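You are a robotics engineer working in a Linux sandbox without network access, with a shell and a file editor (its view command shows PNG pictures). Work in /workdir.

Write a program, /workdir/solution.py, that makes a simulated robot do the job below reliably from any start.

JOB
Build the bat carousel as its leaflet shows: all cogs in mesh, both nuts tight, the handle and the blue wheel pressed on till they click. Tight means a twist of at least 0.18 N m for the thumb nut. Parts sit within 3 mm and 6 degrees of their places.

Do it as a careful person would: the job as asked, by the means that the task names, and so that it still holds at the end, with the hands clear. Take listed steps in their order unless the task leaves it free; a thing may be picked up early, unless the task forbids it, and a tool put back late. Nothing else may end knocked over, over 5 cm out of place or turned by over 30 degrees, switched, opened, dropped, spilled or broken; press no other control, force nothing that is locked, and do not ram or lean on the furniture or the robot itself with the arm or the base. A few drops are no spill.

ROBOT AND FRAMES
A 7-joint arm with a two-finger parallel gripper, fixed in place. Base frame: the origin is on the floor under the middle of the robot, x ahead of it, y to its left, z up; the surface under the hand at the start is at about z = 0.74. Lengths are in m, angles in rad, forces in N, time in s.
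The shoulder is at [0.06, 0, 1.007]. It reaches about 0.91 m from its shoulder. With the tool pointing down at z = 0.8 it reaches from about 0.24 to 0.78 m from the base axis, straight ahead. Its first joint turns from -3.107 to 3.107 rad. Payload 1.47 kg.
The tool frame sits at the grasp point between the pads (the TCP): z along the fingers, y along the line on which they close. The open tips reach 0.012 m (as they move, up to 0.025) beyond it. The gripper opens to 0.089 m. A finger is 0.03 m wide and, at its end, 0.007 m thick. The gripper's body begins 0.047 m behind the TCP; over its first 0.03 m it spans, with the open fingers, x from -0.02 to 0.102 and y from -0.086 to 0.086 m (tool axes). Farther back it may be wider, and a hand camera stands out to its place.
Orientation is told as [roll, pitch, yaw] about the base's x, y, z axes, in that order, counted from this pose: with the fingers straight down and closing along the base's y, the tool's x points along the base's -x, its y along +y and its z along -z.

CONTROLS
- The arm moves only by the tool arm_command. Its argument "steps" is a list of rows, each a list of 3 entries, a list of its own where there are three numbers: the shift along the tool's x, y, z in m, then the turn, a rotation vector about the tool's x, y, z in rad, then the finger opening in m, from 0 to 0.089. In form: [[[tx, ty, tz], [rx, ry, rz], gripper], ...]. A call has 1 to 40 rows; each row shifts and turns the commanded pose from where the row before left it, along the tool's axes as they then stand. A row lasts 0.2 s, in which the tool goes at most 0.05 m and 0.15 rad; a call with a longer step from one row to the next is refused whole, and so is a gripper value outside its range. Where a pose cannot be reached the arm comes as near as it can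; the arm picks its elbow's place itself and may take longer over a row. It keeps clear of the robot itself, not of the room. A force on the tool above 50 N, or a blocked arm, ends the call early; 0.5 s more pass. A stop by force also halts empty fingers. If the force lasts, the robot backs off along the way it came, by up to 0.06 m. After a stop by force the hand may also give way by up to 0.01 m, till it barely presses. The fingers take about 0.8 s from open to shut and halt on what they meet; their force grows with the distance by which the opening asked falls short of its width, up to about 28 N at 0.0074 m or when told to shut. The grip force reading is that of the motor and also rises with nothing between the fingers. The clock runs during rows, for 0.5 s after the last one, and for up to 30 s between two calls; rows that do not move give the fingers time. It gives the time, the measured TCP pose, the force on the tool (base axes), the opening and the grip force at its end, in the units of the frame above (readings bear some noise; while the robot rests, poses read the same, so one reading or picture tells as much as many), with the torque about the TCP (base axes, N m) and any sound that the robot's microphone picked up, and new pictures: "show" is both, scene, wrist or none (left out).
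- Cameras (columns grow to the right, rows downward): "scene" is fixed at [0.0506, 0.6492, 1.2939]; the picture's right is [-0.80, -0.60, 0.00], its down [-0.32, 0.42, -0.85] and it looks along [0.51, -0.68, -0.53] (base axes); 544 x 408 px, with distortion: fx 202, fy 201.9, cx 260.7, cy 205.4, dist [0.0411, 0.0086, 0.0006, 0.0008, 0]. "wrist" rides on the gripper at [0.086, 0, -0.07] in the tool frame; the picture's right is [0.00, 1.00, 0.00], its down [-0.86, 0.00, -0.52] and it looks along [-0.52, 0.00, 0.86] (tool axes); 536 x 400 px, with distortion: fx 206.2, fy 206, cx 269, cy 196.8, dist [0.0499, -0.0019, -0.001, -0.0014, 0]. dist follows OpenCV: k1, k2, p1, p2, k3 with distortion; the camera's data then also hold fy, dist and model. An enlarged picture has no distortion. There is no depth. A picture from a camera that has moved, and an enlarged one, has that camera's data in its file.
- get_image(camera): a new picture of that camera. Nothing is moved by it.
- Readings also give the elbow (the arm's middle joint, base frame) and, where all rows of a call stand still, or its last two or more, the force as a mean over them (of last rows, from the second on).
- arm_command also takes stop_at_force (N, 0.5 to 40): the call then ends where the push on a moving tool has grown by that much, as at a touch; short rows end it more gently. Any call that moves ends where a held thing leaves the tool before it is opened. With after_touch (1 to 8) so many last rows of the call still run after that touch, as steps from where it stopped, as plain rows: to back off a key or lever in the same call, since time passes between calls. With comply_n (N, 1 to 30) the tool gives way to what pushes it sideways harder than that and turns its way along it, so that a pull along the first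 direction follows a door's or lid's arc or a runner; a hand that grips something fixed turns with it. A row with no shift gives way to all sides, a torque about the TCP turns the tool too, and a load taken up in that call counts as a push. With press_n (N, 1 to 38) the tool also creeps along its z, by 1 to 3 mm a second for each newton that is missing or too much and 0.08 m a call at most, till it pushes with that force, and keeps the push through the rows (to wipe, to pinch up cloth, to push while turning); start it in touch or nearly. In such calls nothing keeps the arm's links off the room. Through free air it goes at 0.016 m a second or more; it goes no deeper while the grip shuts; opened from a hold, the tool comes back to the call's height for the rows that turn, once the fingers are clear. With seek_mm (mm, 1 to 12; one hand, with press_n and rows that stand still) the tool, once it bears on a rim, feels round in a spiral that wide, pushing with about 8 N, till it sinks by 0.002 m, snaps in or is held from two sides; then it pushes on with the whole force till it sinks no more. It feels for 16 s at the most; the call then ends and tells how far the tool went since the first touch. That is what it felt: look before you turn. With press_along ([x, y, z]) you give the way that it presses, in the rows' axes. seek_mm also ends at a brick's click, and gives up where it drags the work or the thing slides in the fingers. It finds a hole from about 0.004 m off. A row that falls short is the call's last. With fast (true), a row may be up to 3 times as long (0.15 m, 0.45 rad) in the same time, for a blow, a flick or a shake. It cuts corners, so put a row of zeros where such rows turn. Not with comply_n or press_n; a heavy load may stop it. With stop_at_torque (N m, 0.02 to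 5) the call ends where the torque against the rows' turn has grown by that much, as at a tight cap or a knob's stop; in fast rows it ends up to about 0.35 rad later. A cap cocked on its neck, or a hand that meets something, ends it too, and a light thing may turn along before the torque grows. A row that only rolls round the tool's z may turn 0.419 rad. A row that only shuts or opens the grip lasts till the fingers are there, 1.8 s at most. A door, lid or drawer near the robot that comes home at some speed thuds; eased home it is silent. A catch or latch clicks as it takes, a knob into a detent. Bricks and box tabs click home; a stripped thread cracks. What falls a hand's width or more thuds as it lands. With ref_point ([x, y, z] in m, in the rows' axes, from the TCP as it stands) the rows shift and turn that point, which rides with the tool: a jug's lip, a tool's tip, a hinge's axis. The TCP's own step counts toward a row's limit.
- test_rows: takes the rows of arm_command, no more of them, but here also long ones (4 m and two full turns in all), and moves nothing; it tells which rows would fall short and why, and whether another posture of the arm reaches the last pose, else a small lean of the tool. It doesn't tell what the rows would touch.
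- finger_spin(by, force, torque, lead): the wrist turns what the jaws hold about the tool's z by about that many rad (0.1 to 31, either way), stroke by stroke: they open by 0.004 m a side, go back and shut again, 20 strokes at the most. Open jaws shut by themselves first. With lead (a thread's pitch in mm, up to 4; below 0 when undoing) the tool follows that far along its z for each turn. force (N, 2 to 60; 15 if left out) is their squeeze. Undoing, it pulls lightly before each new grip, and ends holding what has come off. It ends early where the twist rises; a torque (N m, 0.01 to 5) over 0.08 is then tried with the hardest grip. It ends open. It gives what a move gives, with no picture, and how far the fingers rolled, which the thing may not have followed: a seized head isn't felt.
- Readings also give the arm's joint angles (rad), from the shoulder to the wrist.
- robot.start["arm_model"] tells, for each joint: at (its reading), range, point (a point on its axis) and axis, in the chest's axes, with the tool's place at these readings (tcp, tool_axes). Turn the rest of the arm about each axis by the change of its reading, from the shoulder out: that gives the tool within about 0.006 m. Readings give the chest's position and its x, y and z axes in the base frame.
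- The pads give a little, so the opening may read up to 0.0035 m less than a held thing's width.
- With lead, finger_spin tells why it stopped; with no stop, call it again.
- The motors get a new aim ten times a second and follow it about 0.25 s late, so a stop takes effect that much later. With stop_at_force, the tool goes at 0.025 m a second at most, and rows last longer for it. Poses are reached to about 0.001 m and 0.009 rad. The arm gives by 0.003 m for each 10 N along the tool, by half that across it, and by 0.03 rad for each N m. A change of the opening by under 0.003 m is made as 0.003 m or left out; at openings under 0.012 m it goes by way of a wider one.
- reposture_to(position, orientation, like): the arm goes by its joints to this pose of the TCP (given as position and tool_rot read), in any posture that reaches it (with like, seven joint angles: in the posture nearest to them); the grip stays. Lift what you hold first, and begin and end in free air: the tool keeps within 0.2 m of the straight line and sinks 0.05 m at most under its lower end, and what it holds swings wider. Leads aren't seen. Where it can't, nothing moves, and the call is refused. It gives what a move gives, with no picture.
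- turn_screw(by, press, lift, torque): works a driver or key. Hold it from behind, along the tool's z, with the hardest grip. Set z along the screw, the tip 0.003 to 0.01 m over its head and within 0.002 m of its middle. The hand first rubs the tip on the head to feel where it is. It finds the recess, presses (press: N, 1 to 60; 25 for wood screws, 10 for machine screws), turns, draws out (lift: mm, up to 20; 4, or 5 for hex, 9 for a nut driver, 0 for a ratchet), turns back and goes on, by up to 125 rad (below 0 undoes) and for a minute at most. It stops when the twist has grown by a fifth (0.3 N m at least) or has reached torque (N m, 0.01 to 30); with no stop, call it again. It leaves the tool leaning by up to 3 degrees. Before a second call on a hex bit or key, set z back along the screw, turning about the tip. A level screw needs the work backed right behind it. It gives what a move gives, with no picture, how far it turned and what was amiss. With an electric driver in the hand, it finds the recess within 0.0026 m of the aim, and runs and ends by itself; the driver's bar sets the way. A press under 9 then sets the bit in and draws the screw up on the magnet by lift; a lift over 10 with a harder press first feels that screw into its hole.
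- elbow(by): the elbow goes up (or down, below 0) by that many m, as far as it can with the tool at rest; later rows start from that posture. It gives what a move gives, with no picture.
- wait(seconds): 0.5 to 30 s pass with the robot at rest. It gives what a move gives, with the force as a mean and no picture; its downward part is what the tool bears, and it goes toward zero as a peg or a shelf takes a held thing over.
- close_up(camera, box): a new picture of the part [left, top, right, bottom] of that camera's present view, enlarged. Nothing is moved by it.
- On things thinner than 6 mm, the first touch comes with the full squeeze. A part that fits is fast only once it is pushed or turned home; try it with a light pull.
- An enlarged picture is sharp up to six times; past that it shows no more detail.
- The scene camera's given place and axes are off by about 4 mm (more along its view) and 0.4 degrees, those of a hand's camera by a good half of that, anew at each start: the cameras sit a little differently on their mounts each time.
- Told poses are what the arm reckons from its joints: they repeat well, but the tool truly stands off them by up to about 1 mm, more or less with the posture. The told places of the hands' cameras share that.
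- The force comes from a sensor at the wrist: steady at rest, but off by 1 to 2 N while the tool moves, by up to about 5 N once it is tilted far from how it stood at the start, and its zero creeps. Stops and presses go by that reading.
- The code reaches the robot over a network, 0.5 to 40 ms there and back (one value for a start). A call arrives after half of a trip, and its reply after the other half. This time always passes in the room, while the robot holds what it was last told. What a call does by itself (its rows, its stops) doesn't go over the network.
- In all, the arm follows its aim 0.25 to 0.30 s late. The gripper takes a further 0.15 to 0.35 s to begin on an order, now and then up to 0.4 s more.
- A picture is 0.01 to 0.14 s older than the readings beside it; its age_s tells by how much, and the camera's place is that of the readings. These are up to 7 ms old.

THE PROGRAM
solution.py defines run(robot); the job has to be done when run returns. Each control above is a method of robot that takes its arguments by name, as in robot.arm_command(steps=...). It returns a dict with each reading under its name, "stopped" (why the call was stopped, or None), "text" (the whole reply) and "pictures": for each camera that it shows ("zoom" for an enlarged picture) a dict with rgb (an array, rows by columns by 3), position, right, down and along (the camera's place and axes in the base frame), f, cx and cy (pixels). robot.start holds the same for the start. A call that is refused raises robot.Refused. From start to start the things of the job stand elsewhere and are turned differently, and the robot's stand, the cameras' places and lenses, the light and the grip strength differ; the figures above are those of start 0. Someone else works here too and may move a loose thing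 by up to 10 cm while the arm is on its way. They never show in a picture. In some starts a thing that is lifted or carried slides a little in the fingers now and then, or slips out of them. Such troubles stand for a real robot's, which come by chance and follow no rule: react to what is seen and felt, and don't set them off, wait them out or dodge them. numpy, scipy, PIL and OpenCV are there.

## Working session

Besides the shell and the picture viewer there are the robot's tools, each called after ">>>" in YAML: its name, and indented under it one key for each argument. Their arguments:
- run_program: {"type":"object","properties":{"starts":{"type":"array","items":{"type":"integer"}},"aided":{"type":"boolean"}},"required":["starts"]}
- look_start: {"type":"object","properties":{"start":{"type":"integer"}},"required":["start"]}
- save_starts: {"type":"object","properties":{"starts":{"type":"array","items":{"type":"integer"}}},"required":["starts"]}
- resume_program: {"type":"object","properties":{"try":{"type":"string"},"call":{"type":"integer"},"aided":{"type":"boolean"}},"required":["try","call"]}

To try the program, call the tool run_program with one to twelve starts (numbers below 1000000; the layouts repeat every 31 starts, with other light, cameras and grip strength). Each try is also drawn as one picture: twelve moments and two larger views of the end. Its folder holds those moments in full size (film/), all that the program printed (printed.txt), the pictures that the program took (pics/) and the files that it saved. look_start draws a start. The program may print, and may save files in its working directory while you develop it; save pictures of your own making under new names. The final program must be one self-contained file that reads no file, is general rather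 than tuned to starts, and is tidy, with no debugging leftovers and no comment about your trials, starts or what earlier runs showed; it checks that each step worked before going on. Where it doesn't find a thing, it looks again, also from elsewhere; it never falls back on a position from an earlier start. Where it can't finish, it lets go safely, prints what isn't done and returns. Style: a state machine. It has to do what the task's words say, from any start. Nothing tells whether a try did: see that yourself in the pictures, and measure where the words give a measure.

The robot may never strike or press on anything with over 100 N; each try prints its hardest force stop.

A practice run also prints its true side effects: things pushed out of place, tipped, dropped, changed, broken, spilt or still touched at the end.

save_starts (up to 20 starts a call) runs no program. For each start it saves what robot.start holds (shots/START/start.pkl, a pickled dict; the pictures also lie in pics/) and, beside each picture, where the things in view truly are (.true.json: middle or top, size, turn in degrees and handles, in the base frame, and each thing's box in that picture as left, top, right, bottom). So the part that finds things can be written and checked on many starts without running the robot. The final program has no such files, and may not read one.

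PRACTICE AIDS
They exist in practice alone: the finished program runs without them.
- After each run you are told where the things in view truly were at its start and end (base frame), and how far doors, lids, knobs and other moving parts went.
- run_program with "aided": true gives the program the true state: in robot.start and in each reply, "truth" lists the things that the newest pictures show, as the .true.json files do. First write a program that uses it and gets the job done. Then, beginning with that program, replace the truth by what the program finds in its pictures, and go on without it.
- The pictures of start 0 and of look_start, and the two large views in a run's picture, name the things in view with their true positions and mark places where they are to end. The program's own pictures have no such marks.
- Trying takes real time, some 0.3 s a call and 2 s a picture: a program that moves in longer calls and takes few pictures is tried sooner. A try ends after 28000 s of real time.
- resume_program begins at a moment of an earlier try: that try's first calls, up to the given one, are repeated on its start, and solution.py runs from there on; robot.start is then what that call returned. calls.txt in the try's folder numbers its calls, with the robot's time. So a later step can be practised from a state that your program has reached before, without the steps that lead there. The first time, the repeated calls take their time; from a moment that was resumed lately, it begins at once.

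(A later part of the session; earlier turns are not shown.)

```bash
cd /workdir && cat src/70_job.py
```

```text
# ---------------------------------------------------------------- handling a part

class Handler:
    """Takes a part, carries it and lets it down, and keeps track of how it sits in the fingers."""

    def __init__(self, scout):
        self.scout, self.arm, self.eye, self.world = scout, scout.arm, scout.eye, scout.world
        self.thing = None               # the part that is held
        self.grip = None                # its pose in the tool frame
        self.width = 0.0                # its width between the pads

    def is_holding(self):
        return self.thing is not None and max(self.width - 5 * MM, 1.2 * MM) < self.arm.gap < self.width + 3 * MM

    def approach(self, tool):
        """Come in along the fingers, gently. Tells whether the hand got there."""
        arm = self.arm
        arm.glide(arm.line(tool.shifted(-tool.axis * 0.03), 0.02))
        arm.follow(arm.line(tool, 3 * MM) + [tool] * 2, stop_at_force=5)
        return math.dist(arm.pose.p, tool.p) < 2.5 * MM

    def withdraw(self):
        """Draw the hand back along its fingers."""
        aim = self.arm.aim
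        self.arm.glide([aim.shifted(-aim.axis * back * MM) for back in (4, 12, 26, 45)])

    def take(self, thing, plan):
        """Close the fingers on a part and lift it."""
        arm = self.arm
        self.thing, self.width = thing, plan.width
        self.grip = arm.pose.inverse() @ thing.pose
        self.grip.p[1] -= (self.grip @ plan.hold).p[1]
        arm.set_opening(max(0, plan.width - 12 * MM))
        if not self.is_holding():
            self.release()
            raise Trouble(f"the fingers missed the {thing.kind}")
        if not arm.follow([arm.aim.shifted(Z * rise * MM) for rise in (2, 5, 10, 15)], stop_at_force=12):
            if self.is_holding():
                self.release()
            raise Trouble(f"the {thing.kind} didn't come up")
        arm.glide([arm.aim.shifted(Z * rise * MM) for rise in (15, 35)])
        self.measure()

    def measure(self):
        """See how the part sits in the fingers.

        One picture doesn't tell depth, so a part either sits as deep as before or has slid straight down.
        """
        thing, mesh = self.thing, self.thing.mesh
        thing.pose = self.arm.pose @ self.grip
        if not self.is_holding():
            raise Trouble(f"the {thing.kind} has slipped out")
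        view = self.eye.look(thing.middle, mesh.radius + 6 * MM)
        tool, before = view.tool, view.tool @ self.grip
        across = tool.R[:, 1]
        down = unit(across * across[2] - Z)
        pads = Pose(tool((0, 0, tip_reach(self.width) - 8 * MM)), np.c_[np.cross(across, down), across, down])
        starts = [pads @ Pose(Z * slide * MM, turn(Y * pivot * DEG)) @ pads.inverse() @ before
                  for slide in (0, 3, 6, 9) for pivot in (-20, -10, 0, 10, 20)]
        slid = best_fit([view], mesh, starts, (2, 1, 0.5), (0.15, 0.5, 5, 2, 8, 5), pads.R)
        kept = fit([view], mesh, before, (2, 1, 0.5), (1, 0.5, 0.1, 2, 4, 5), tool.R)
        is_kept = (math.dist(kept(mesh.middle), before(mesh.middle)) < 1.2 * MM
                   and evidence([view], mesh, kept) > 0.75 * evidence([view], mesh, slid))
        thing.pose = kept if is_kept else slid
        if thing.kind == "wheel" and thing.pose.tilt < 10 * DEG:
            thing.pose = squared([view], thing.kind, thing.pose)
        note("grip", "kept" if is_kept else "SLID", tool.R.T @ (thing.middle - before(mesh.middle)) / MM, tool.R.T @ turn_of(thing.pose.R @ before.R.T) / DEG)
        if not self.scout.is_shown(thing, [view], 0.33, 0.45):
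            raise Trouble(f"the {thing.kind} isn't seen in the fingers")
        self.grip = tool.inverse() @ thing.pose

    def tool_at(self, place, above=0.0):
        """The tool's pose with the part so far above a place."""
        return place.shifted(Z * above) @ self.grip.inverse()

    def carry(self, place, above):
        corners = self.grip(self.thing.mesh.corners)
        load = np.array([corners.min(0), corners.max(0)])
        self.scout.travel(self.tool_at(place, above), held=self.thing, load=load)

    def lower(self, level, force):
        """Let the part down, a little past a level, till it bears on something. Returns the height left."""
        goal = self.arm.aim.shifted(Z * (level - 3 * MM - (self.arm.aim @ self.grip).p[2]))
        self.arm.follow(self.arm.line(goal, 1.25 * MM) + [goal], stop_at_force=force)
        self.thing.pose = self.arm.pose @ self.grip
        if not self.is_holding():
            raise Trouble(f"the {self.thing.kind} has slipped out")
        note("   left", (self.thing.pose.p[2] - level) / MM)
        return self.thing.pose.p[2] - level

    def slide_on(self, level):
        """Let the part down onto its pin or into its hole; where it bears on a rim, feel for the way in."""
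        left = self.lower(level, 4)
        while left > 2 * MM:
            self.arm.press(8, seek_mm=3)
            before, left = left, self.lower(level, 4)
            if left > max(before - 1.5 * MM, 2 * MM):
                return False
        return True

    def dab_in(self, level, spread):
        """Dab the part down at spots on a spiral till it finds its hole; rubbing would drag the wheel round."""
        first = self.arm.aim
        for k in range(1, 15):
            if self.lower(level, 2) < 6 * MM:
                return self.lower(level, 4) < 2 * MM
            aside = turn(Z * 2.4 * k) @ X * spread * math.sqrt(k)
            self.arm.follow([Pose(np.r_[self.arm.aim.p[:2], first.p[2]], first.R)] + [first.shifted(aside)] * 2)
        return False

    def release(self):
        self.thing.pose, self.thing = self.arm.pose @ self.grip, None
        self.arm.set_opening(max(self.width, self.arm.gap) + 6 * MM)
        self.withdraw()


# ---------------------------------------------------------------- the job

MOST_TRIES = 9                          # for each step of the leaflet
THREAD_LEAD = 1.25
TIGHT = (0.26, 0.21)                    # twists to ask for, at first and if the fingers slip at that
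PUSHES = (8, 14, 20, 26, 32, 38)
DRIFT = 0.9 * MM                        # the arm bends outward by this from one push to the next


class State(enum.Enum):
    SURVEY = "survey"
    CHOOSE = "choose"
    PICK = "pick"
    SET_DOWN = "set_down"
    PUT_ON = "put_on"
    CHECK = "check"
    TIGHTEN = "tighten"
    PRESS = "press"
    TICK_OFF = "tick_off"
    FIND = "find"
    RECOVER = "recover"
    INSPECT = "inspect"
    GIVE_UP = "give_up"
    DONE = "done"


class Builder:
    """The state machine: each state is a method that returns the next state."""

    def __init__(self, robot):
        self.arm = Arm(robot)
        self.scout = Scout(self.arm)
        self.world = self.planner = self.carousel = self.handler = None
        self.thing = self.plan = None   # the part being worked on, and how
        self.direct = False             # whether the plan ends on the part's seat
        self.tries = collections.Counter()

    @property
    def step(self):
        return len(self.carousel.parts) if self.carousel else -1

    def run(self, state=State.SURVEY):
        while state is not State.DONE:
            try:
                state = getattr(self, state.value)()
            except (Trouble, self.arm.robot.Refused) as trouble:
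                print(f"{state.value}: {trouble}")
                state = State.DONE if state is State.GIVE_UP else State.RECOVER
            if state in (State.CHOOSE, State.RECOVER):
                self.tries[self.step] += 1
                if self.tries[self.step] > MOST_TRIES:
                    state = State.GIVE_UP

    # -- states

    def survey(self):
        side = -1 if self.tries[self.step] % 2 else 1
        survey = self.scout.sweep(side)
        if not self.scout.find_site(survey):
            raise Trouble("the plinth isn't found")
        self.world, self.planner = self.scout.world, self.scout.planner
        self.carousel, self.handler = Carousel(self.world), Handler(self.scout)
        self.scout.take_stock(survey, side, LOOKS, at_home=True)
        return State.CHOOSE

    def choose(self):
        """Take the leaflet's next step: choose a part for it and a way to hold it."""
        kind, self.thing = self.carousel.next_kind, None
        if kind is None:
            return State.INSPECT
        loose = [thing for thing in self.world.things if thing.kind == kind and thing not in self.carousel.parts]
        if not loose:
            return State.FIND
        for self.thing in loose:
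            if self.carousel.seat_of(self.thing):
                return self.securing_state()
        depth, rest, most_lean = FITS[kind]
        seats = [(seat.shifted(Z * rest * MM), price) for seat, price in self.carousel.seats(kind)]
        loose.sort(key=lambda thing: math.dist(thing.middle, seats[0][0].p))
        ways = (("seat", most_lean), ("upright", 55), ("seat", 61), ("side", 55))
        for (goal, lean), self.thing in itertools.product(ways, loose):
            self.direct = goal == "seat"
            places = seats if self.direct else self.resting_places(goal == "upright")
            self.plan = self.planner.best_transfer(self.thing, places, lean, (depth - rest + 30) * MM)
            if self.plan:
                return State.PICK
        raise Trouble(f"the {kind} can't be reached")

    def pick(self):
        thing, plan = self.thing, self.plan
        tool = thing.pose @ plan.hold
        self.planner.barred.append(tool)
        self.scout.travel(tool.shifted(-tool.axis * HOVER), plan.opening)
        if not self.scout.refit(thing, [thing.pose], (2, 2, 0.1, 0.5, 0.5, 4)):
            return State.FIND
        if not self.handler.approach(thing.pose @ plan.hold):
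            self.handler.withdraw()
            raise Trouble(f"the fingers met something on their way to the {thing.kind}")
        self.handler.take(thing, plan)
        self.planner.barred.pop()
        return State.PUT_ON if self.direct else State.SET_DOWN

    def set_down(self):
        """Put the part down on a free spot, to take it anew."""
        place = self.plan.place
        self.handler.carry(place, 22 * MM)
        self.handler.lower(place.p[2] - 4 * MM, 2)
        self.handler.release()
        self.thing.pose.p[2] = place.p[2]
        is_there = self.scout.refit(self.thing, [self.thing.pose], (2, 2, 0.1, 3, 3, 6))
        return State.CHOOSE if is_there and turned(self.thing.pose, place) < 10 * DEG else State.FIND

    def put_on(self):
        """Bring the part over its seat, and let it down onto it."""
        handler, arm, plan, kind = self.handler, self.arm, self.plan, self.thing.kind
        slide, arm.has_clicked = (FITS[kind][0] - FITS[kind][1]) * MM, False
        for attempt in range(6):
            handler.carry(plan.place, slide + 28 * MM)
            handler.measure()
            self.measure_site(plan.place)
            self.measure_base(kind)
            plan.place = self.nearest_seat(slide)
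            arm.glide(arm.line(handler.tool_at(plan.place, slide + 8 * MM), 0.02))
            arm.follow(arm.line(handler.tool_at(plan.place, slide + 2.5 * MM), 0.02))
            if kind in STOP_AT:
                raise Trouble("stop")
            level = plan.place.p[2]
            if handler.dab_in(level, (0.6 + 0.1 * attempt) * MM) if kind == "bat" else handler.slide_on(level):
                handler.release()
                return State.CHECK
            rise = handler.tool_at(plan.place, slide + 8 * MM).p[2] - arm.aim.p[2]
            arm.follow(arm.line(arm.aim.shifted(Z * rise), 0.01))
            if kind == "wheel":         # its square socket is hidden, and may lie in any of three ways
                handler.grip = handler.grip.spun(120 * DEG)
                plan.place = self.nearest_seat(slide)
        raise Trouble(f"the {kind} doesn't go onto its seat")

    def check(self):
        """See whether the part has stayed on its seat."""
        if self.thing.kind == "bat":
            self.measure_base("bat")
        if not self.scout.refit(self.thing, [self.thing.pose, self.plan.place], (0.7, 0.7, 2, 1, 1, 6)):
            return State.FIND
        return self.securing_state() if self.carousel.seat_of(self.thing) else State.FIND

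    def tighten(self):
        """Spin the nut down its stud till the twist is well over what makes it tight."""
        arm, nut = self.arm, self.thing
        seat = self.carousel.seat_of(nut)
        tool = self.overhead(np.r_[seat.p[:2], nut.pose.p[2] + 3.2 * MM], nut.pose.heading + ROUND[1::2] * DEG, 0.027)
        self.scout.travel(tool.shifted(Z * HOVER), 0.039)
        if not self.handler.approach(tool):
            self.handler.withdraw()
            raise Trouble("the fingers don't get round the nut")
        left = (nut.pose.p[2] - seat.p[2] + 2 * MM) / (THREAD_LEAD * MM) * 2 * math.pi
        torque, is_tight = TIGHT[self.tries[self.step] > 3], False
        while left > 0.5 and not is_tight:
            reply = arm.call("finger_spin", by=min(left, 31), lead=THREAD_LEAD, torque=torque, force=20)
            is_tight = "torque asked" in (reply["stopped"] or "")
            left = 0 if reply["stopped"] else left - max(abs(reply["fingers rolled"]), 3)
        arm.opening = arm.gap
        self.handler.withdraw()
        starts = [Pose(seat.p + Z * up * MM).spun(a * DEG) for up in (0, 3, 6) for a in (0, 10, 20)]
        if not self.scout.refit(nut, starts, (0.5, 0.5, 2, 1, 1, 6)):
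            return State.FIND
        return State.TICK_OFF if is_tight and nut.pose.p[2] < seat.p[2] + 2 * MM else State.CHOOSE

    def press(self):
        """Push the part home on its shaft with the shut finger tips, till it clicks."""
        arm, thing = self.arm, self.thing
        top = thing.pose(np.array(PUSH_POINTS[thing.kind]) * MM)
        headings = thing.pose.heading + (np.array([90, 270]) if thing.kind == "handle" else ROUND) * DEG
        tool = self.overhead(top, headings, 0)
        self.scout.travel(tool.shifted(Z * HOVER), 0)
        arm.set_opening(0)
        self.handler.approach(tool.shifted(-Z * 3 * MM))
        inward = -unit(tool.p * [1, 1, 0])
        for force in PUSHES:
            has_clicked = arm.has_clicked
            arm.press(force, arm.line(arm.aim.shifted(inward * DRIFT), DRIFT / 4))
            note("   tip z", (arm.pose.p[2] - tip_reach(0) - self.world.site.p[2]) / MM)
            if has_clicked:
                break
        seat = self.carousel.seat_of(thing)
        is_down = arm.pose.p[2] - tip_reach(0) < seat(np.array(PUSH_POINTS[thing.kind]) * MM)[2] + 1.3 * MM
        self.handler.withdraw()
        pressed = Pose(seat.p, turn(Z * thing.pose.heading))
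        if not self.scout.refit(thing, [pressed], (1, 1, 0.5, 0.5, 0.5, 6)):
            return State.FIND
        return State.TICK_OFF if arm.has_clicked or is_down else State.CHOOSE

    def tick_off(self):
        self.carousel.parts.append(self.thing)
        self.arm.has_clicked = False
        return State.CHOOSE

    def find(self):
        """Look for the part that is needed next."""
        near, thing, self.thing = None, self.thing, None
        if thing:
            self.world.things.remove(thing)
            near = thing.middle
        kind = self.carousel.next_kind
        self.scout.find_again(kind, near, [seat for seat, _ in self.carousel.seats(kind)])
        return State.CHOOSE

    def recover(self):
        """After trouble: put down what is held, get the hand clear, and look again."""
        if self.world is None:
            return State.SURVEY
        self.arm.follow([self.arm.pose] * 3)
        if self.handler.is_holding():
            self.put_aside()
        elif self.handler.thing:
            self.thing.pose, self.handler.thing = self.arm.pose @ self.handler.grip, None
        self.rise()
        return State.FIND if self.thing else State.CHOOSE

    def inspect(self):
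        """See that the bats, which stand loose, are still in their holes; then leave the carousel."""
        self.scout.look_from(self.carousel.base("bat").middle + Z * 0.02, 15, 0.06)
        self.measure_base("bat")
        for self.thing in self.carousel.all_of("bat"):
            self.carousel.parts.remove(self.thing)
            is_there = self.scout.refit(self.thing, [self.thing.pose], (0.7, 0.7, 0.5, 1, 1, 6))
            if not (is_there and self.carousel.seat_of(self.thing)):
                return State.FIND
            self.carousel.parts.append(self.thing)
        self.rise()
        print("The carousel is built.")
        return State.DONE

    def give_up(self):
        print("Not done:", ", ".join(KIT[max(self.step, 0):]))
        if self.handler and self.handler.is_holding():
            self.put_aside()
        self.rise()
        return State.DONE

    # -- what the states share

    def securing_state(self):
        """What is left to do for a part that is on its seat."""
        if self.thing.kind == "nut":
            return State.TIGHTEN
        return State.PRESS if self.thing.kind in SHAFTS else State.TICK_OFF

    def resting_places(self, upright):
        """Where the part may be set down, with prices; on its side, it is best taken from left or right."""
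        kind, places = self.thing.kind, []
        for rank, spot in enumerate(self.planner.free_spots(self.thing)):
            if not upright:
                outward = unit(spot * [1, 1, 0])
                places += [(pose, 0.3 * rank + 2 * abs(pose.axis @ outward + 0.3)) for pose in side_poses(kind, spot)]
            elif kind != "bat":
                places += [(pose, 0.3 * rank) for pose in upright_poses(kind, spot)]
        return places

    def overhead(self, point, headings, opening):
        """The easiest free pose with the fingers straight down and their tips at a point."""
        tools = [Pose(point + Z * tip_reach(opening), tool_axes(heading)) for heading in headings]
        tools.sort(key=lambda tool: self.planner.awkwardness(tool.p[None], tool.R[None])[0])
        for tool in tools:
            if self.planner.suits(tool, [opening], self.world.cloud(self.thing), MM, HOVER):
                return tool
        raise Trouble(f"there is no room for the hand over the {self.thing.kind}")

    def nearest_seat(self, slide):
        """Of the ways in which the held part may sit on its seat, the one that the hand gets to most easily."""
        handler, kind = self.handler, self.thing.kind
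        held, cloud = self.arm.pose @ handler.grip, self.world.cloud(self.thing)
        seats = [seat.shifted(Z * FITS[kind][1] * MM) for seat, _ in self.carousel.seats(kind)]
        for seat in sorted(seats, key=lambda pose: turned(pose, held)):
            if (math.dist(seat.p[:2], self.plan.place.p[:2]) < 15 * MM and angle(seat.axis, held.axis) < 40 * DEG
                    and self.planner.suits(handler.tool_at(seat), [handler.width], cloud, 0, slide + 30 * MM)):
                return seat
        raise Trouble(f"the {kind} sits badly in the fingers")

    def measure_site(self, place):
        """See where the plinth stands now."""
        world = self.world
        view = self.scout.eye.look(np.r_[place.p[:2], world.site.p[2]], 0.09, world.screens()[:-2])
        site = fit([view], PLINTH, world.site, (1.5, 0.8, 0.5), (1, 1, 0.05, 0.02, 0.02, 0.3))
        note("site change", (site.p - world.site.p) / MM, (site.heading - world.site.heading) / DEG, np.array(match([view], PLINTH, site)))
        self.carousel.move(Pose(site.p, turn(Z * site.heading)))

    def measure_base(self, kind):
        """See how the part is turned that one of this kind has to meet."""
        base = self.carousel.base(kind)
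        if base:
            view = self.scout.eye.look(base.middle, base.mesh.radius + 3 * MM, self.world.screens(base))
            starts = [base.pose.spun(a * DEG) for a in (0, -7, 7, -14, 14)]
            pose = best_fit([view], base.mesh, starts, (1.5, 0.8, 0.5), (0.5, 0.5, 0.1, 0.3, 0.3, 5))
            note("base change", (pose.p - base.pose.p) / MM, (pose.heading - base.pose.heading) / DEG, np.array(match([view], base.mesh, pose)))
            self.carousel.turn(base, pose if kind in TEETH else squared([view], base.kind, pose))

    def put_aside(self):
        """Let the held part down on a free spot, as it is; if there is no way there, right below."""
        handler, thing = self.handler, self.handler.thing
        thing.pose = self.arm.pose @ handler.grip
        foot = np.r_[thing.middle[:2], thing.cloud[:, 2].min()]
        for spot in self.planner.free_spots(thing):
            try:
                handler.carry(thing.pose.shifted(spot - foot), 35 * MM)
                break
            except Trouble:
                continue
        thing.pose = self.arm.pose @ handler.grip
        handler.lower(thing.pose.p[2] - thing.cloud[:, 2].min() + self.world.level(TABLE_TOP - 5), 2)
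        handler.release()

    def rise(self):
        """Take the hand up, well clear of everything."""
        aim = self.arm.aim
        height = max(0, (self.world.level(170) if self.world else 1.0) - aim.p[2])
        self.arm.glide(self.arm.line(aim.shifted(Z * height - unit(aim.p * [1, 1, 0]) * 0.1 * height), 0.03))


def run(robot):
    Builder(robot).run()
```

```bash
cd /workdir && cat src/10_geom.py src/15_models.py
```

```text
import collections
import dataclasses
import enum
import functools
import itertools
import math

import cv2
import numpy as np
from scipy.spatial import ConvexHull, cKDTree
from scipy.spatial.transform import Rotation

MM = 0.001
DEG = math.pi / 180
X, Y, Z = np.eye(3)
DOWN = np.diag([-1.0, 1.0, -1.0])       # the tool's axes at roll = pitch = yaw = 0


# ---------------------------------------------------------------- geometry

def unit(v):
    return v / (np.linalg.norm(v, axis=-1, keepdims=True) + 1e-15)


def turn(vector):
    """Rotation matrix of a rotation vector."""
    return Rotation.from_rotvec(vector).as_matrix()


def turn_of(matrix):
    return Rotation.from_matrix(matrix).as_rotvec()


def angle(a, b):
    return math.acos(np.clip(unit(a) @ unit(b), -1, 1))


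def swing(a, b):
    """The shortest rotation that takes direction a to direction b."""
    axis = np.cross(a, b)
    if np.linalg.norm(axis) < 1e-9:
        axis = np.cross(a, X if abs(a[0]) < 0.9 else Y)
    return turn(unit(axis) * angle(a, b))


def wrap(value, period=2 * math.pi):
    return (value + period / 2) % period - period / 2


class Pose:
    """A frame: its origin p and its axes, the columns of R."""

    def __init__(self, p=(0, 0, 0), R=np.eye(3)):
        self.p, self.R = np.array(p, float), np.array(R, float)

    def __call__(self, points):
        return np.asarray(points) @ self.R.T + self.p

    def __matmul__(self, other):
        return Pose(self(other.p), self.R @ other.R)

    def inverse(self):
        return Pose(-self.p @ self.R, self.R.T)

    def local(self, points):
        return (np.asarray(points) - self.p) @ self.R

    def shifted(self, by):
        return Pose(self.p + by, self.R)

    def spun(self, by):
        """The same frame, turned about its own z."""
        return Pose(self.p, self.R @ turn(Z * by))

    @property
    def axis(self):
        return self.R[:, 2]

    @property
    def tilt(self):
        return angle(self.axis, Z)

    @property
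    def heading(self):
        R = swing(self.axis, Z) @ self.R
        return math.atan2(R[1, 0], R[0, 0])


def turned(a, b):
    """The angle between the axes of two poses."""
    return np.linalg.norm(turn_of(a.R.T @ b.R))


def blend(a, b, share):
    return Pose(a.p + share * (b.p - a.p), a.R @ turn(share * turn_of(a.R.T @ b.R)))


def lathe(profile, sides=32, at=(0, 0, 0), phase=0.0):
    """A solid from (radius, height) pairs that run out along the foot, up, and in along the top."""
    a = phase + np.arange(sides) * 2 * math.pi / sides
    return np.array([np.c_[r * np.cos(a), r * np.sin(a), np.full(sides, z)] for r, z in profile]) + at


def rod(r, z0, z1, **shape):
    return lathe([(0, z0), (r, z0), (r, z1), (0, z1)], **shape)


def tube(bore, r, z0, z1, **shape):
    return lathe([(bore, z0), (r, z0), (r, z1), (bore, z1)], **shape)


def prism(outline, z0, z1, hub=None):
    """A solid from a counter-clockwise outline, all of which is in sight of hub."""
    outline = np.array(outline, float)
    core = np.broadcast_to(outline.mean(0) if hub is None else hub, outline.shape)
    rings = ((core, z0), (outline, z0), (outline, z1), (core, z1))
    return np.array([np.c_[ring, np.full(len(ring), z)] for ring, z in rings])


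def block(x0, x1, y0, y1, z0, z1):
    return prism([(x0, y0), (x1, y0), (x1, y1), (x0, y1)], z0, z1)


class Mesh:
    """Solids (given in mm) as faces that hide things and as points on the edges that a camera may see."""

    def __init__(self, solids, spacing=1.0):
        quads, ends, faces, inner, count = [], [], [], [], 0
        for solid in solids:
            a = solid * MM
            b = np.roll(a, -1, 1)
            quads.append(np.stack([a, b, np.roll(b, -1, 0), np.roll(a, -1, 0)], 2).reshape(-1, 4, 3))
            core = np.linalg.norm(np.cross(a, b).sum(1), axis=1) < 1e-9
            inner.append(np.repeat(core & np.roll(core, -1), a.shape[1]))
            index = count + np.arange(a.shape[0] * a.shape[1]).reshape(a.shape[:2])
            count += index.size
            for other, way in ((b, 0), (np.roll(a, -1, 0), 1)):
                ends.append(np.stack([a, other], 2).reshape(-1, 2, 3))
                faces.append(np.stack([index, np.roll(index, 1, way)], 2).reshape(-1, 2))
        self.quads, ends, faces = np.concatenate(quads), np.concatenate(ends), np.concatenate(faces)
        across = np.cross(self.quads[:, 2] - self.quads[:, 0], self.quads[:, 3] - self.quads[:, 1])
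        self.areas = np.linalg.norm(across, axis=1) / 2 * ~np.concatenate(inner)
        self.normals = unit(across) * (self.areas > 1e-12)[:, None]
        self.offsets = np.sum(self.normals * self.quads[:, 0], 1)
        length = np.linalg.norm(ends[:, 1] - ends[:, 0], axis=1)
        bend = np.sum(self.normals[faces[:, 0]] * self.normals[faces[:, 1]], 1)
        real = (length > 0.2 * MM) & (bend < 0.9999) & (self.areas[faces].min(1) > 1e-12)
        pieces = np.where(real, np.maximum(1, np.round(length / (spacing * MM))), 0).astype(int)
        edge = np.repeat(np.arange(len(ends)), pieces)
        along = (np.arange(len(edge)) - (np.cumsum(pieces) - pieces)[edge] + 0.5) / pieces[edge]
        self.points = ends[edge, 0] + along[:, None] * (ends[edge, 1] - ends[edge, 0])
        self.tangents = unit(ends[edge, 1] - ends[edge, 0])
        self.lengths = length[edge] / pieces[edge]
        self.faces = faces[edge]
        self.crease = bend[edge] < math.cos(33 * DEG)
        self.corners = np.unique(self.quads.reshape(-1, 3).round(5), axis=0)
        self.middle = (self.corners.min(0) + self.corners.max(0)) / 2
        self.radius = np.linalg.norm(self.corners - self.middle, axis=1).max()

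    def surface(self, spacing):
        """Points spread over all faces, about spacing apart."""
        points = []
        for a, b, c, d in self.quads[self.areas > 1e-12]:
            u = np.linspace(0, 1, 2 + int(max(math.dist(a, b), math.dist(d, c)) / spacing))[:, None, None]
            v = np.linspace(0, 1, 2 + int(max(math.dist(a, d), math.dist(b, c)) / spacing))[None, :, None]
            points.append(((a + u * (b - a)) * (1 - v) + (d + u * (c - d)) * v).reshape(-1, 3))
        points = np.concatenate(points)
        return points[np.unique(np.round(points / (0.7 * spacing)), axis=0, return_index=True)[1]]

    def hides(self, points, eye):
        """Which points lie behind this mesh, seen from eye (all in the mesh's frame)."""
        front = self.normals @ eye - self.offsets > 1e-9
        corners = (self.quads[front] - eye).astype(np.float32)
        rays = (points - eye).astype(np.float32)
        hit = points @ self.normals[front].T - self.offsets[front] < -0.1 * MM
        for k in range(4):
            hit &= rays @ np.cross(corners[:, k], corners[:, (k + 1) % 4]).T <= 0
        return hit.any(1)

    def edges(self, eye, most=None):
        """Indices of the edge points that can be seen from eye, and which of them are outline."""
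        front = (self.normals @ eye - self.offsets > 0)[self.faces]
        outline = front[:, 0] != front[:, 1]
        index = np.flatnonzero(outline | (self.crease & front[:, 0]))
        if most and len(index) > most:
            index = index[(np.arange(most) * len(index) / most).astype(int)]
        index = index[~self.hides(self.points[index], eye)]
        return index, outline[index]


# ---------------------------------------------------------------- the kit (sizes in mm)
# The site frame lies in the middle of the plinth's top: x runs along the pins, from the orange
# cog's to the purple cog's, and y runs away from the robot. A part's frame lies in its foot.

PINS = {"orange cog": -57.6, "white cog": -18.2, "green cog": 18.2, "purple cog": 57.6}
TEETH = {"orange cog": 16, "white cog": 10, "green cog": 14, "purple cog": 12}
STUDS = (-105.0, 105.0)
WASHER, PIN_TOP, STUD_TOP = 1.2, 19.2, 45.0
BOARD_TOP, TABLE_TOP = -21.8, -30.8
BAT_HOLDERS = ((160, 150), (226, 150), (292, 150))
WHEEL_HOLES = [90 * DEG, 210 * DEG, 330 * DEG]
WHEEL_HOLE_RADIUS = 21.5
LEAFLET_LEAN = 61.5 * DEG


def mark(r, z, x=0.0, y=0.0, **shape):
    """A hole's rim or a painted disc on a face."""
    return rod(r, z - 0.03, z + 0.03, at=(x, y, 0), **shape)


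def plinth_solids():
    solids = [block(-124.2, 124.2, -49.5, 49.5, -15, 0)]
    for x in PINS.values():
        solids.append(rod(6, 0, WASHER, at=(x, 0, 0)))
        solids.append(lathe([(0, 0), (3, 0), (3, 18), (1.8, PIN_TOP), (0, PIN_TOP)], at=(x, 0, 0)))
    for x in STUDS:
        solids.append(lathe([(0, 0), (4, 0), (4, 43.7), (3, STUD_TOP), (0, STUD_TOP)], at=(x, 0, 0)))
    return solids


def fixture_solids():
    """What is fixed to the board: bat holders, the wheel's holder, the bridge's rests, the plinth's guides."""
    def stand(x, y, half_x, half_y, height):
        return block(x - half_x, x + half_x, y - half_y, y + half_y, BOARD_TOP, BOARD_TOP + height)
    solids = [stand(x, y, 8.5, 8.5, 12) for x, y in BAT_HOLDERS]
    solids += [stand(280 + x, 55 + y, 14.6 - abs(x), 14.6 - abs(y), 12)
               for x, y in ((12.1, 0), (-12.1, 0), (0, 12.1), (0, -12.1))]
    solids += [stand(x, 125, 3, 23, 10) for x in (-70, 70)]
    return solids + [stand(x, y, 15, 15, 9) for x in (-116, 116) for y in (-41, 41)]


def leaflet_solids():
    return [block(-212, 212, 0, 303, -3, 0), block(-204, 204, 8, 270, -0.03, 0.03)]


def square_solid():
    return lathe([(0, 50), (4.97, 50), (4.97, 58.75), (3.25, 60), (0, 60)], 4, phase=45 * DEG)


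def cog_solids(teeth, shaft):
    pitch = 1.5 * teeth
    flank = [(pitch - 3.75, 1.65), (pitch, 1.9), (pitch + 2.6, 0.75)]
    tooth = np.array([(r, -w, 0) for r, w in flank] + [(r, w, 0) for r, w in flank[::-1]])
    outline = np.concatenate([tooth @ turn(Z * k * 2 * math.pi / teeth).T for k in range(teeth)])[:, :2]
    solids = [prism(outline, 0.15, 7.8), mark(3.4, 0.15)]
    if not shaft:
        return solids + [tube(3.4, 7.95, 7.8, 21.85)]
    return solids + [rod(7.95, 7.8, 21.85), rod(4.95, 21.85, 50), square_solid()]


def bat_solids():
    half = [(4.05, 31.6), (7.35, 29.8), (10.1, 34.3), (14.2, 32.15), (16.7, 37.6), (13.55, 43.95), (8.2, 45.45),
            (4.05, 39.55), (2.3, 39.9), (2, 44.7), (0.8, 42)]
    outline = np.array(half + [(-x, z) for x, z in half[::-1]])
    core = np.c_[np.clip(outline[:, 0], -13, 13), np.full(len(outline), 37.3)]
    rings = ((core, 2.35), (outline, 2.35), (outline, -2.35), (core, -2.35))
    wings = np.array([np.c_[ring[:, 0], np.full(len(ring), y), ring[:, 1]] for ring, y in rings])
    return [wings, rod(2.85, 0.1, 31.6)]


def handle_solids():
    knob = lathe([(0, 5.85), (6.5, 5.85), (6.5, 27.9), (4.4, 29.85), (0, 29.85)], at=(22.9, 0, 0))
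    return [rod(8.9, 0, 13.9), block(7.5, 27.5, -5.5, 5.5, 0, 5.85), knob, mark(5.6, 0, sides=4, phase=45 * DEG)]


def wheel_solids():
    holes = [mark(3.5, 37.85, WHEEL_HOLE_RADIUS * math.cos(a), WHEEL_HOLE_RADIUS * math.sin(a)) for a in WHEEL_HOLES]
    return [rod(29, 23.2, 37.85, sides=24), rod(8, 0, 23.2), mark(11, 37.85)] + holes


def bridge_solids():
    holes = [(6, PINS["orange cog"]), (6, PINS["purple cog"])] + [(4.8, x) for x in STUDS]
    return [block(-120, 120, -10.95, 10.95, 0.1, 7.85)] + [mark(r, z, x) for r, x in holes for z in (0.1, 7.85)]


SOLIDS = {
    "orange cog": cog_solids(16, True), "white cog": cog_solids(10, False),
    "green cog": cog_solids(14, False), "purple cog": cog_solids(12, True),
    "spacer": [tube(4.5, 8.95, 0.1, 24.85)], "bridge": bridge_solids(),
    "nut": [tube(4.5, 13.9, 4.8, 13.8, sides=12), tube(4, 8, 0, 4.8)],
    "handle": handle_solids(), "wheel": wheel_solids(), "bat": bat_solids(),
}
MESHES = {kind: Mesh(solids) for kind, solids in SOLIDS.items()}
SKETCHES = {kind: Mesh(solids, 2.0) for kind, solids in SOLIDS.items()}
CLOUDS = {kind: mesh.surface(3 * MM) for kind, mesh in MESHES.items()}
PLINTH, FIXTURES, LEAFLET = Mesh(plinth_solids()), Mesh(fixture_solids()), Mesh(leaflet_solids(), 3.0)
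SQUARE = Mesh([square_solid()], 0.5)
SHAFTS = {"handle": "orange cog", "wheel": "purple cog"}

# The parts in the order of the leaflet's steps.
KIT = ["orange cog", "white cog", "green cog", "purple cog", "spacer", "spacer", "bridge", "nut", "nut",
       "handle", "wheel", "bat", "bat", "bat"]

# The turn about its axis after which a part looks the same.
PERIODS = {**{kind: 360 / teeth for kind, teeth in TEETH.items()},
           "spacer": 15, "bridge": 180, "nut": 30, "handle": 360, "wheel": 120, "bat": 180}


class Thing:
    """A part of the kit and where it was last seen."""

    def __init__(self, kind, pose):
        self.kind, self.pose, self.mesh = kind, pose, MESHES[kind]

    @property
    def middle(self):
        return self.pose(self.mesh.middle)

    @property
    def cloud(self):
        return self.pose(CLOUDS[self.kind])
```

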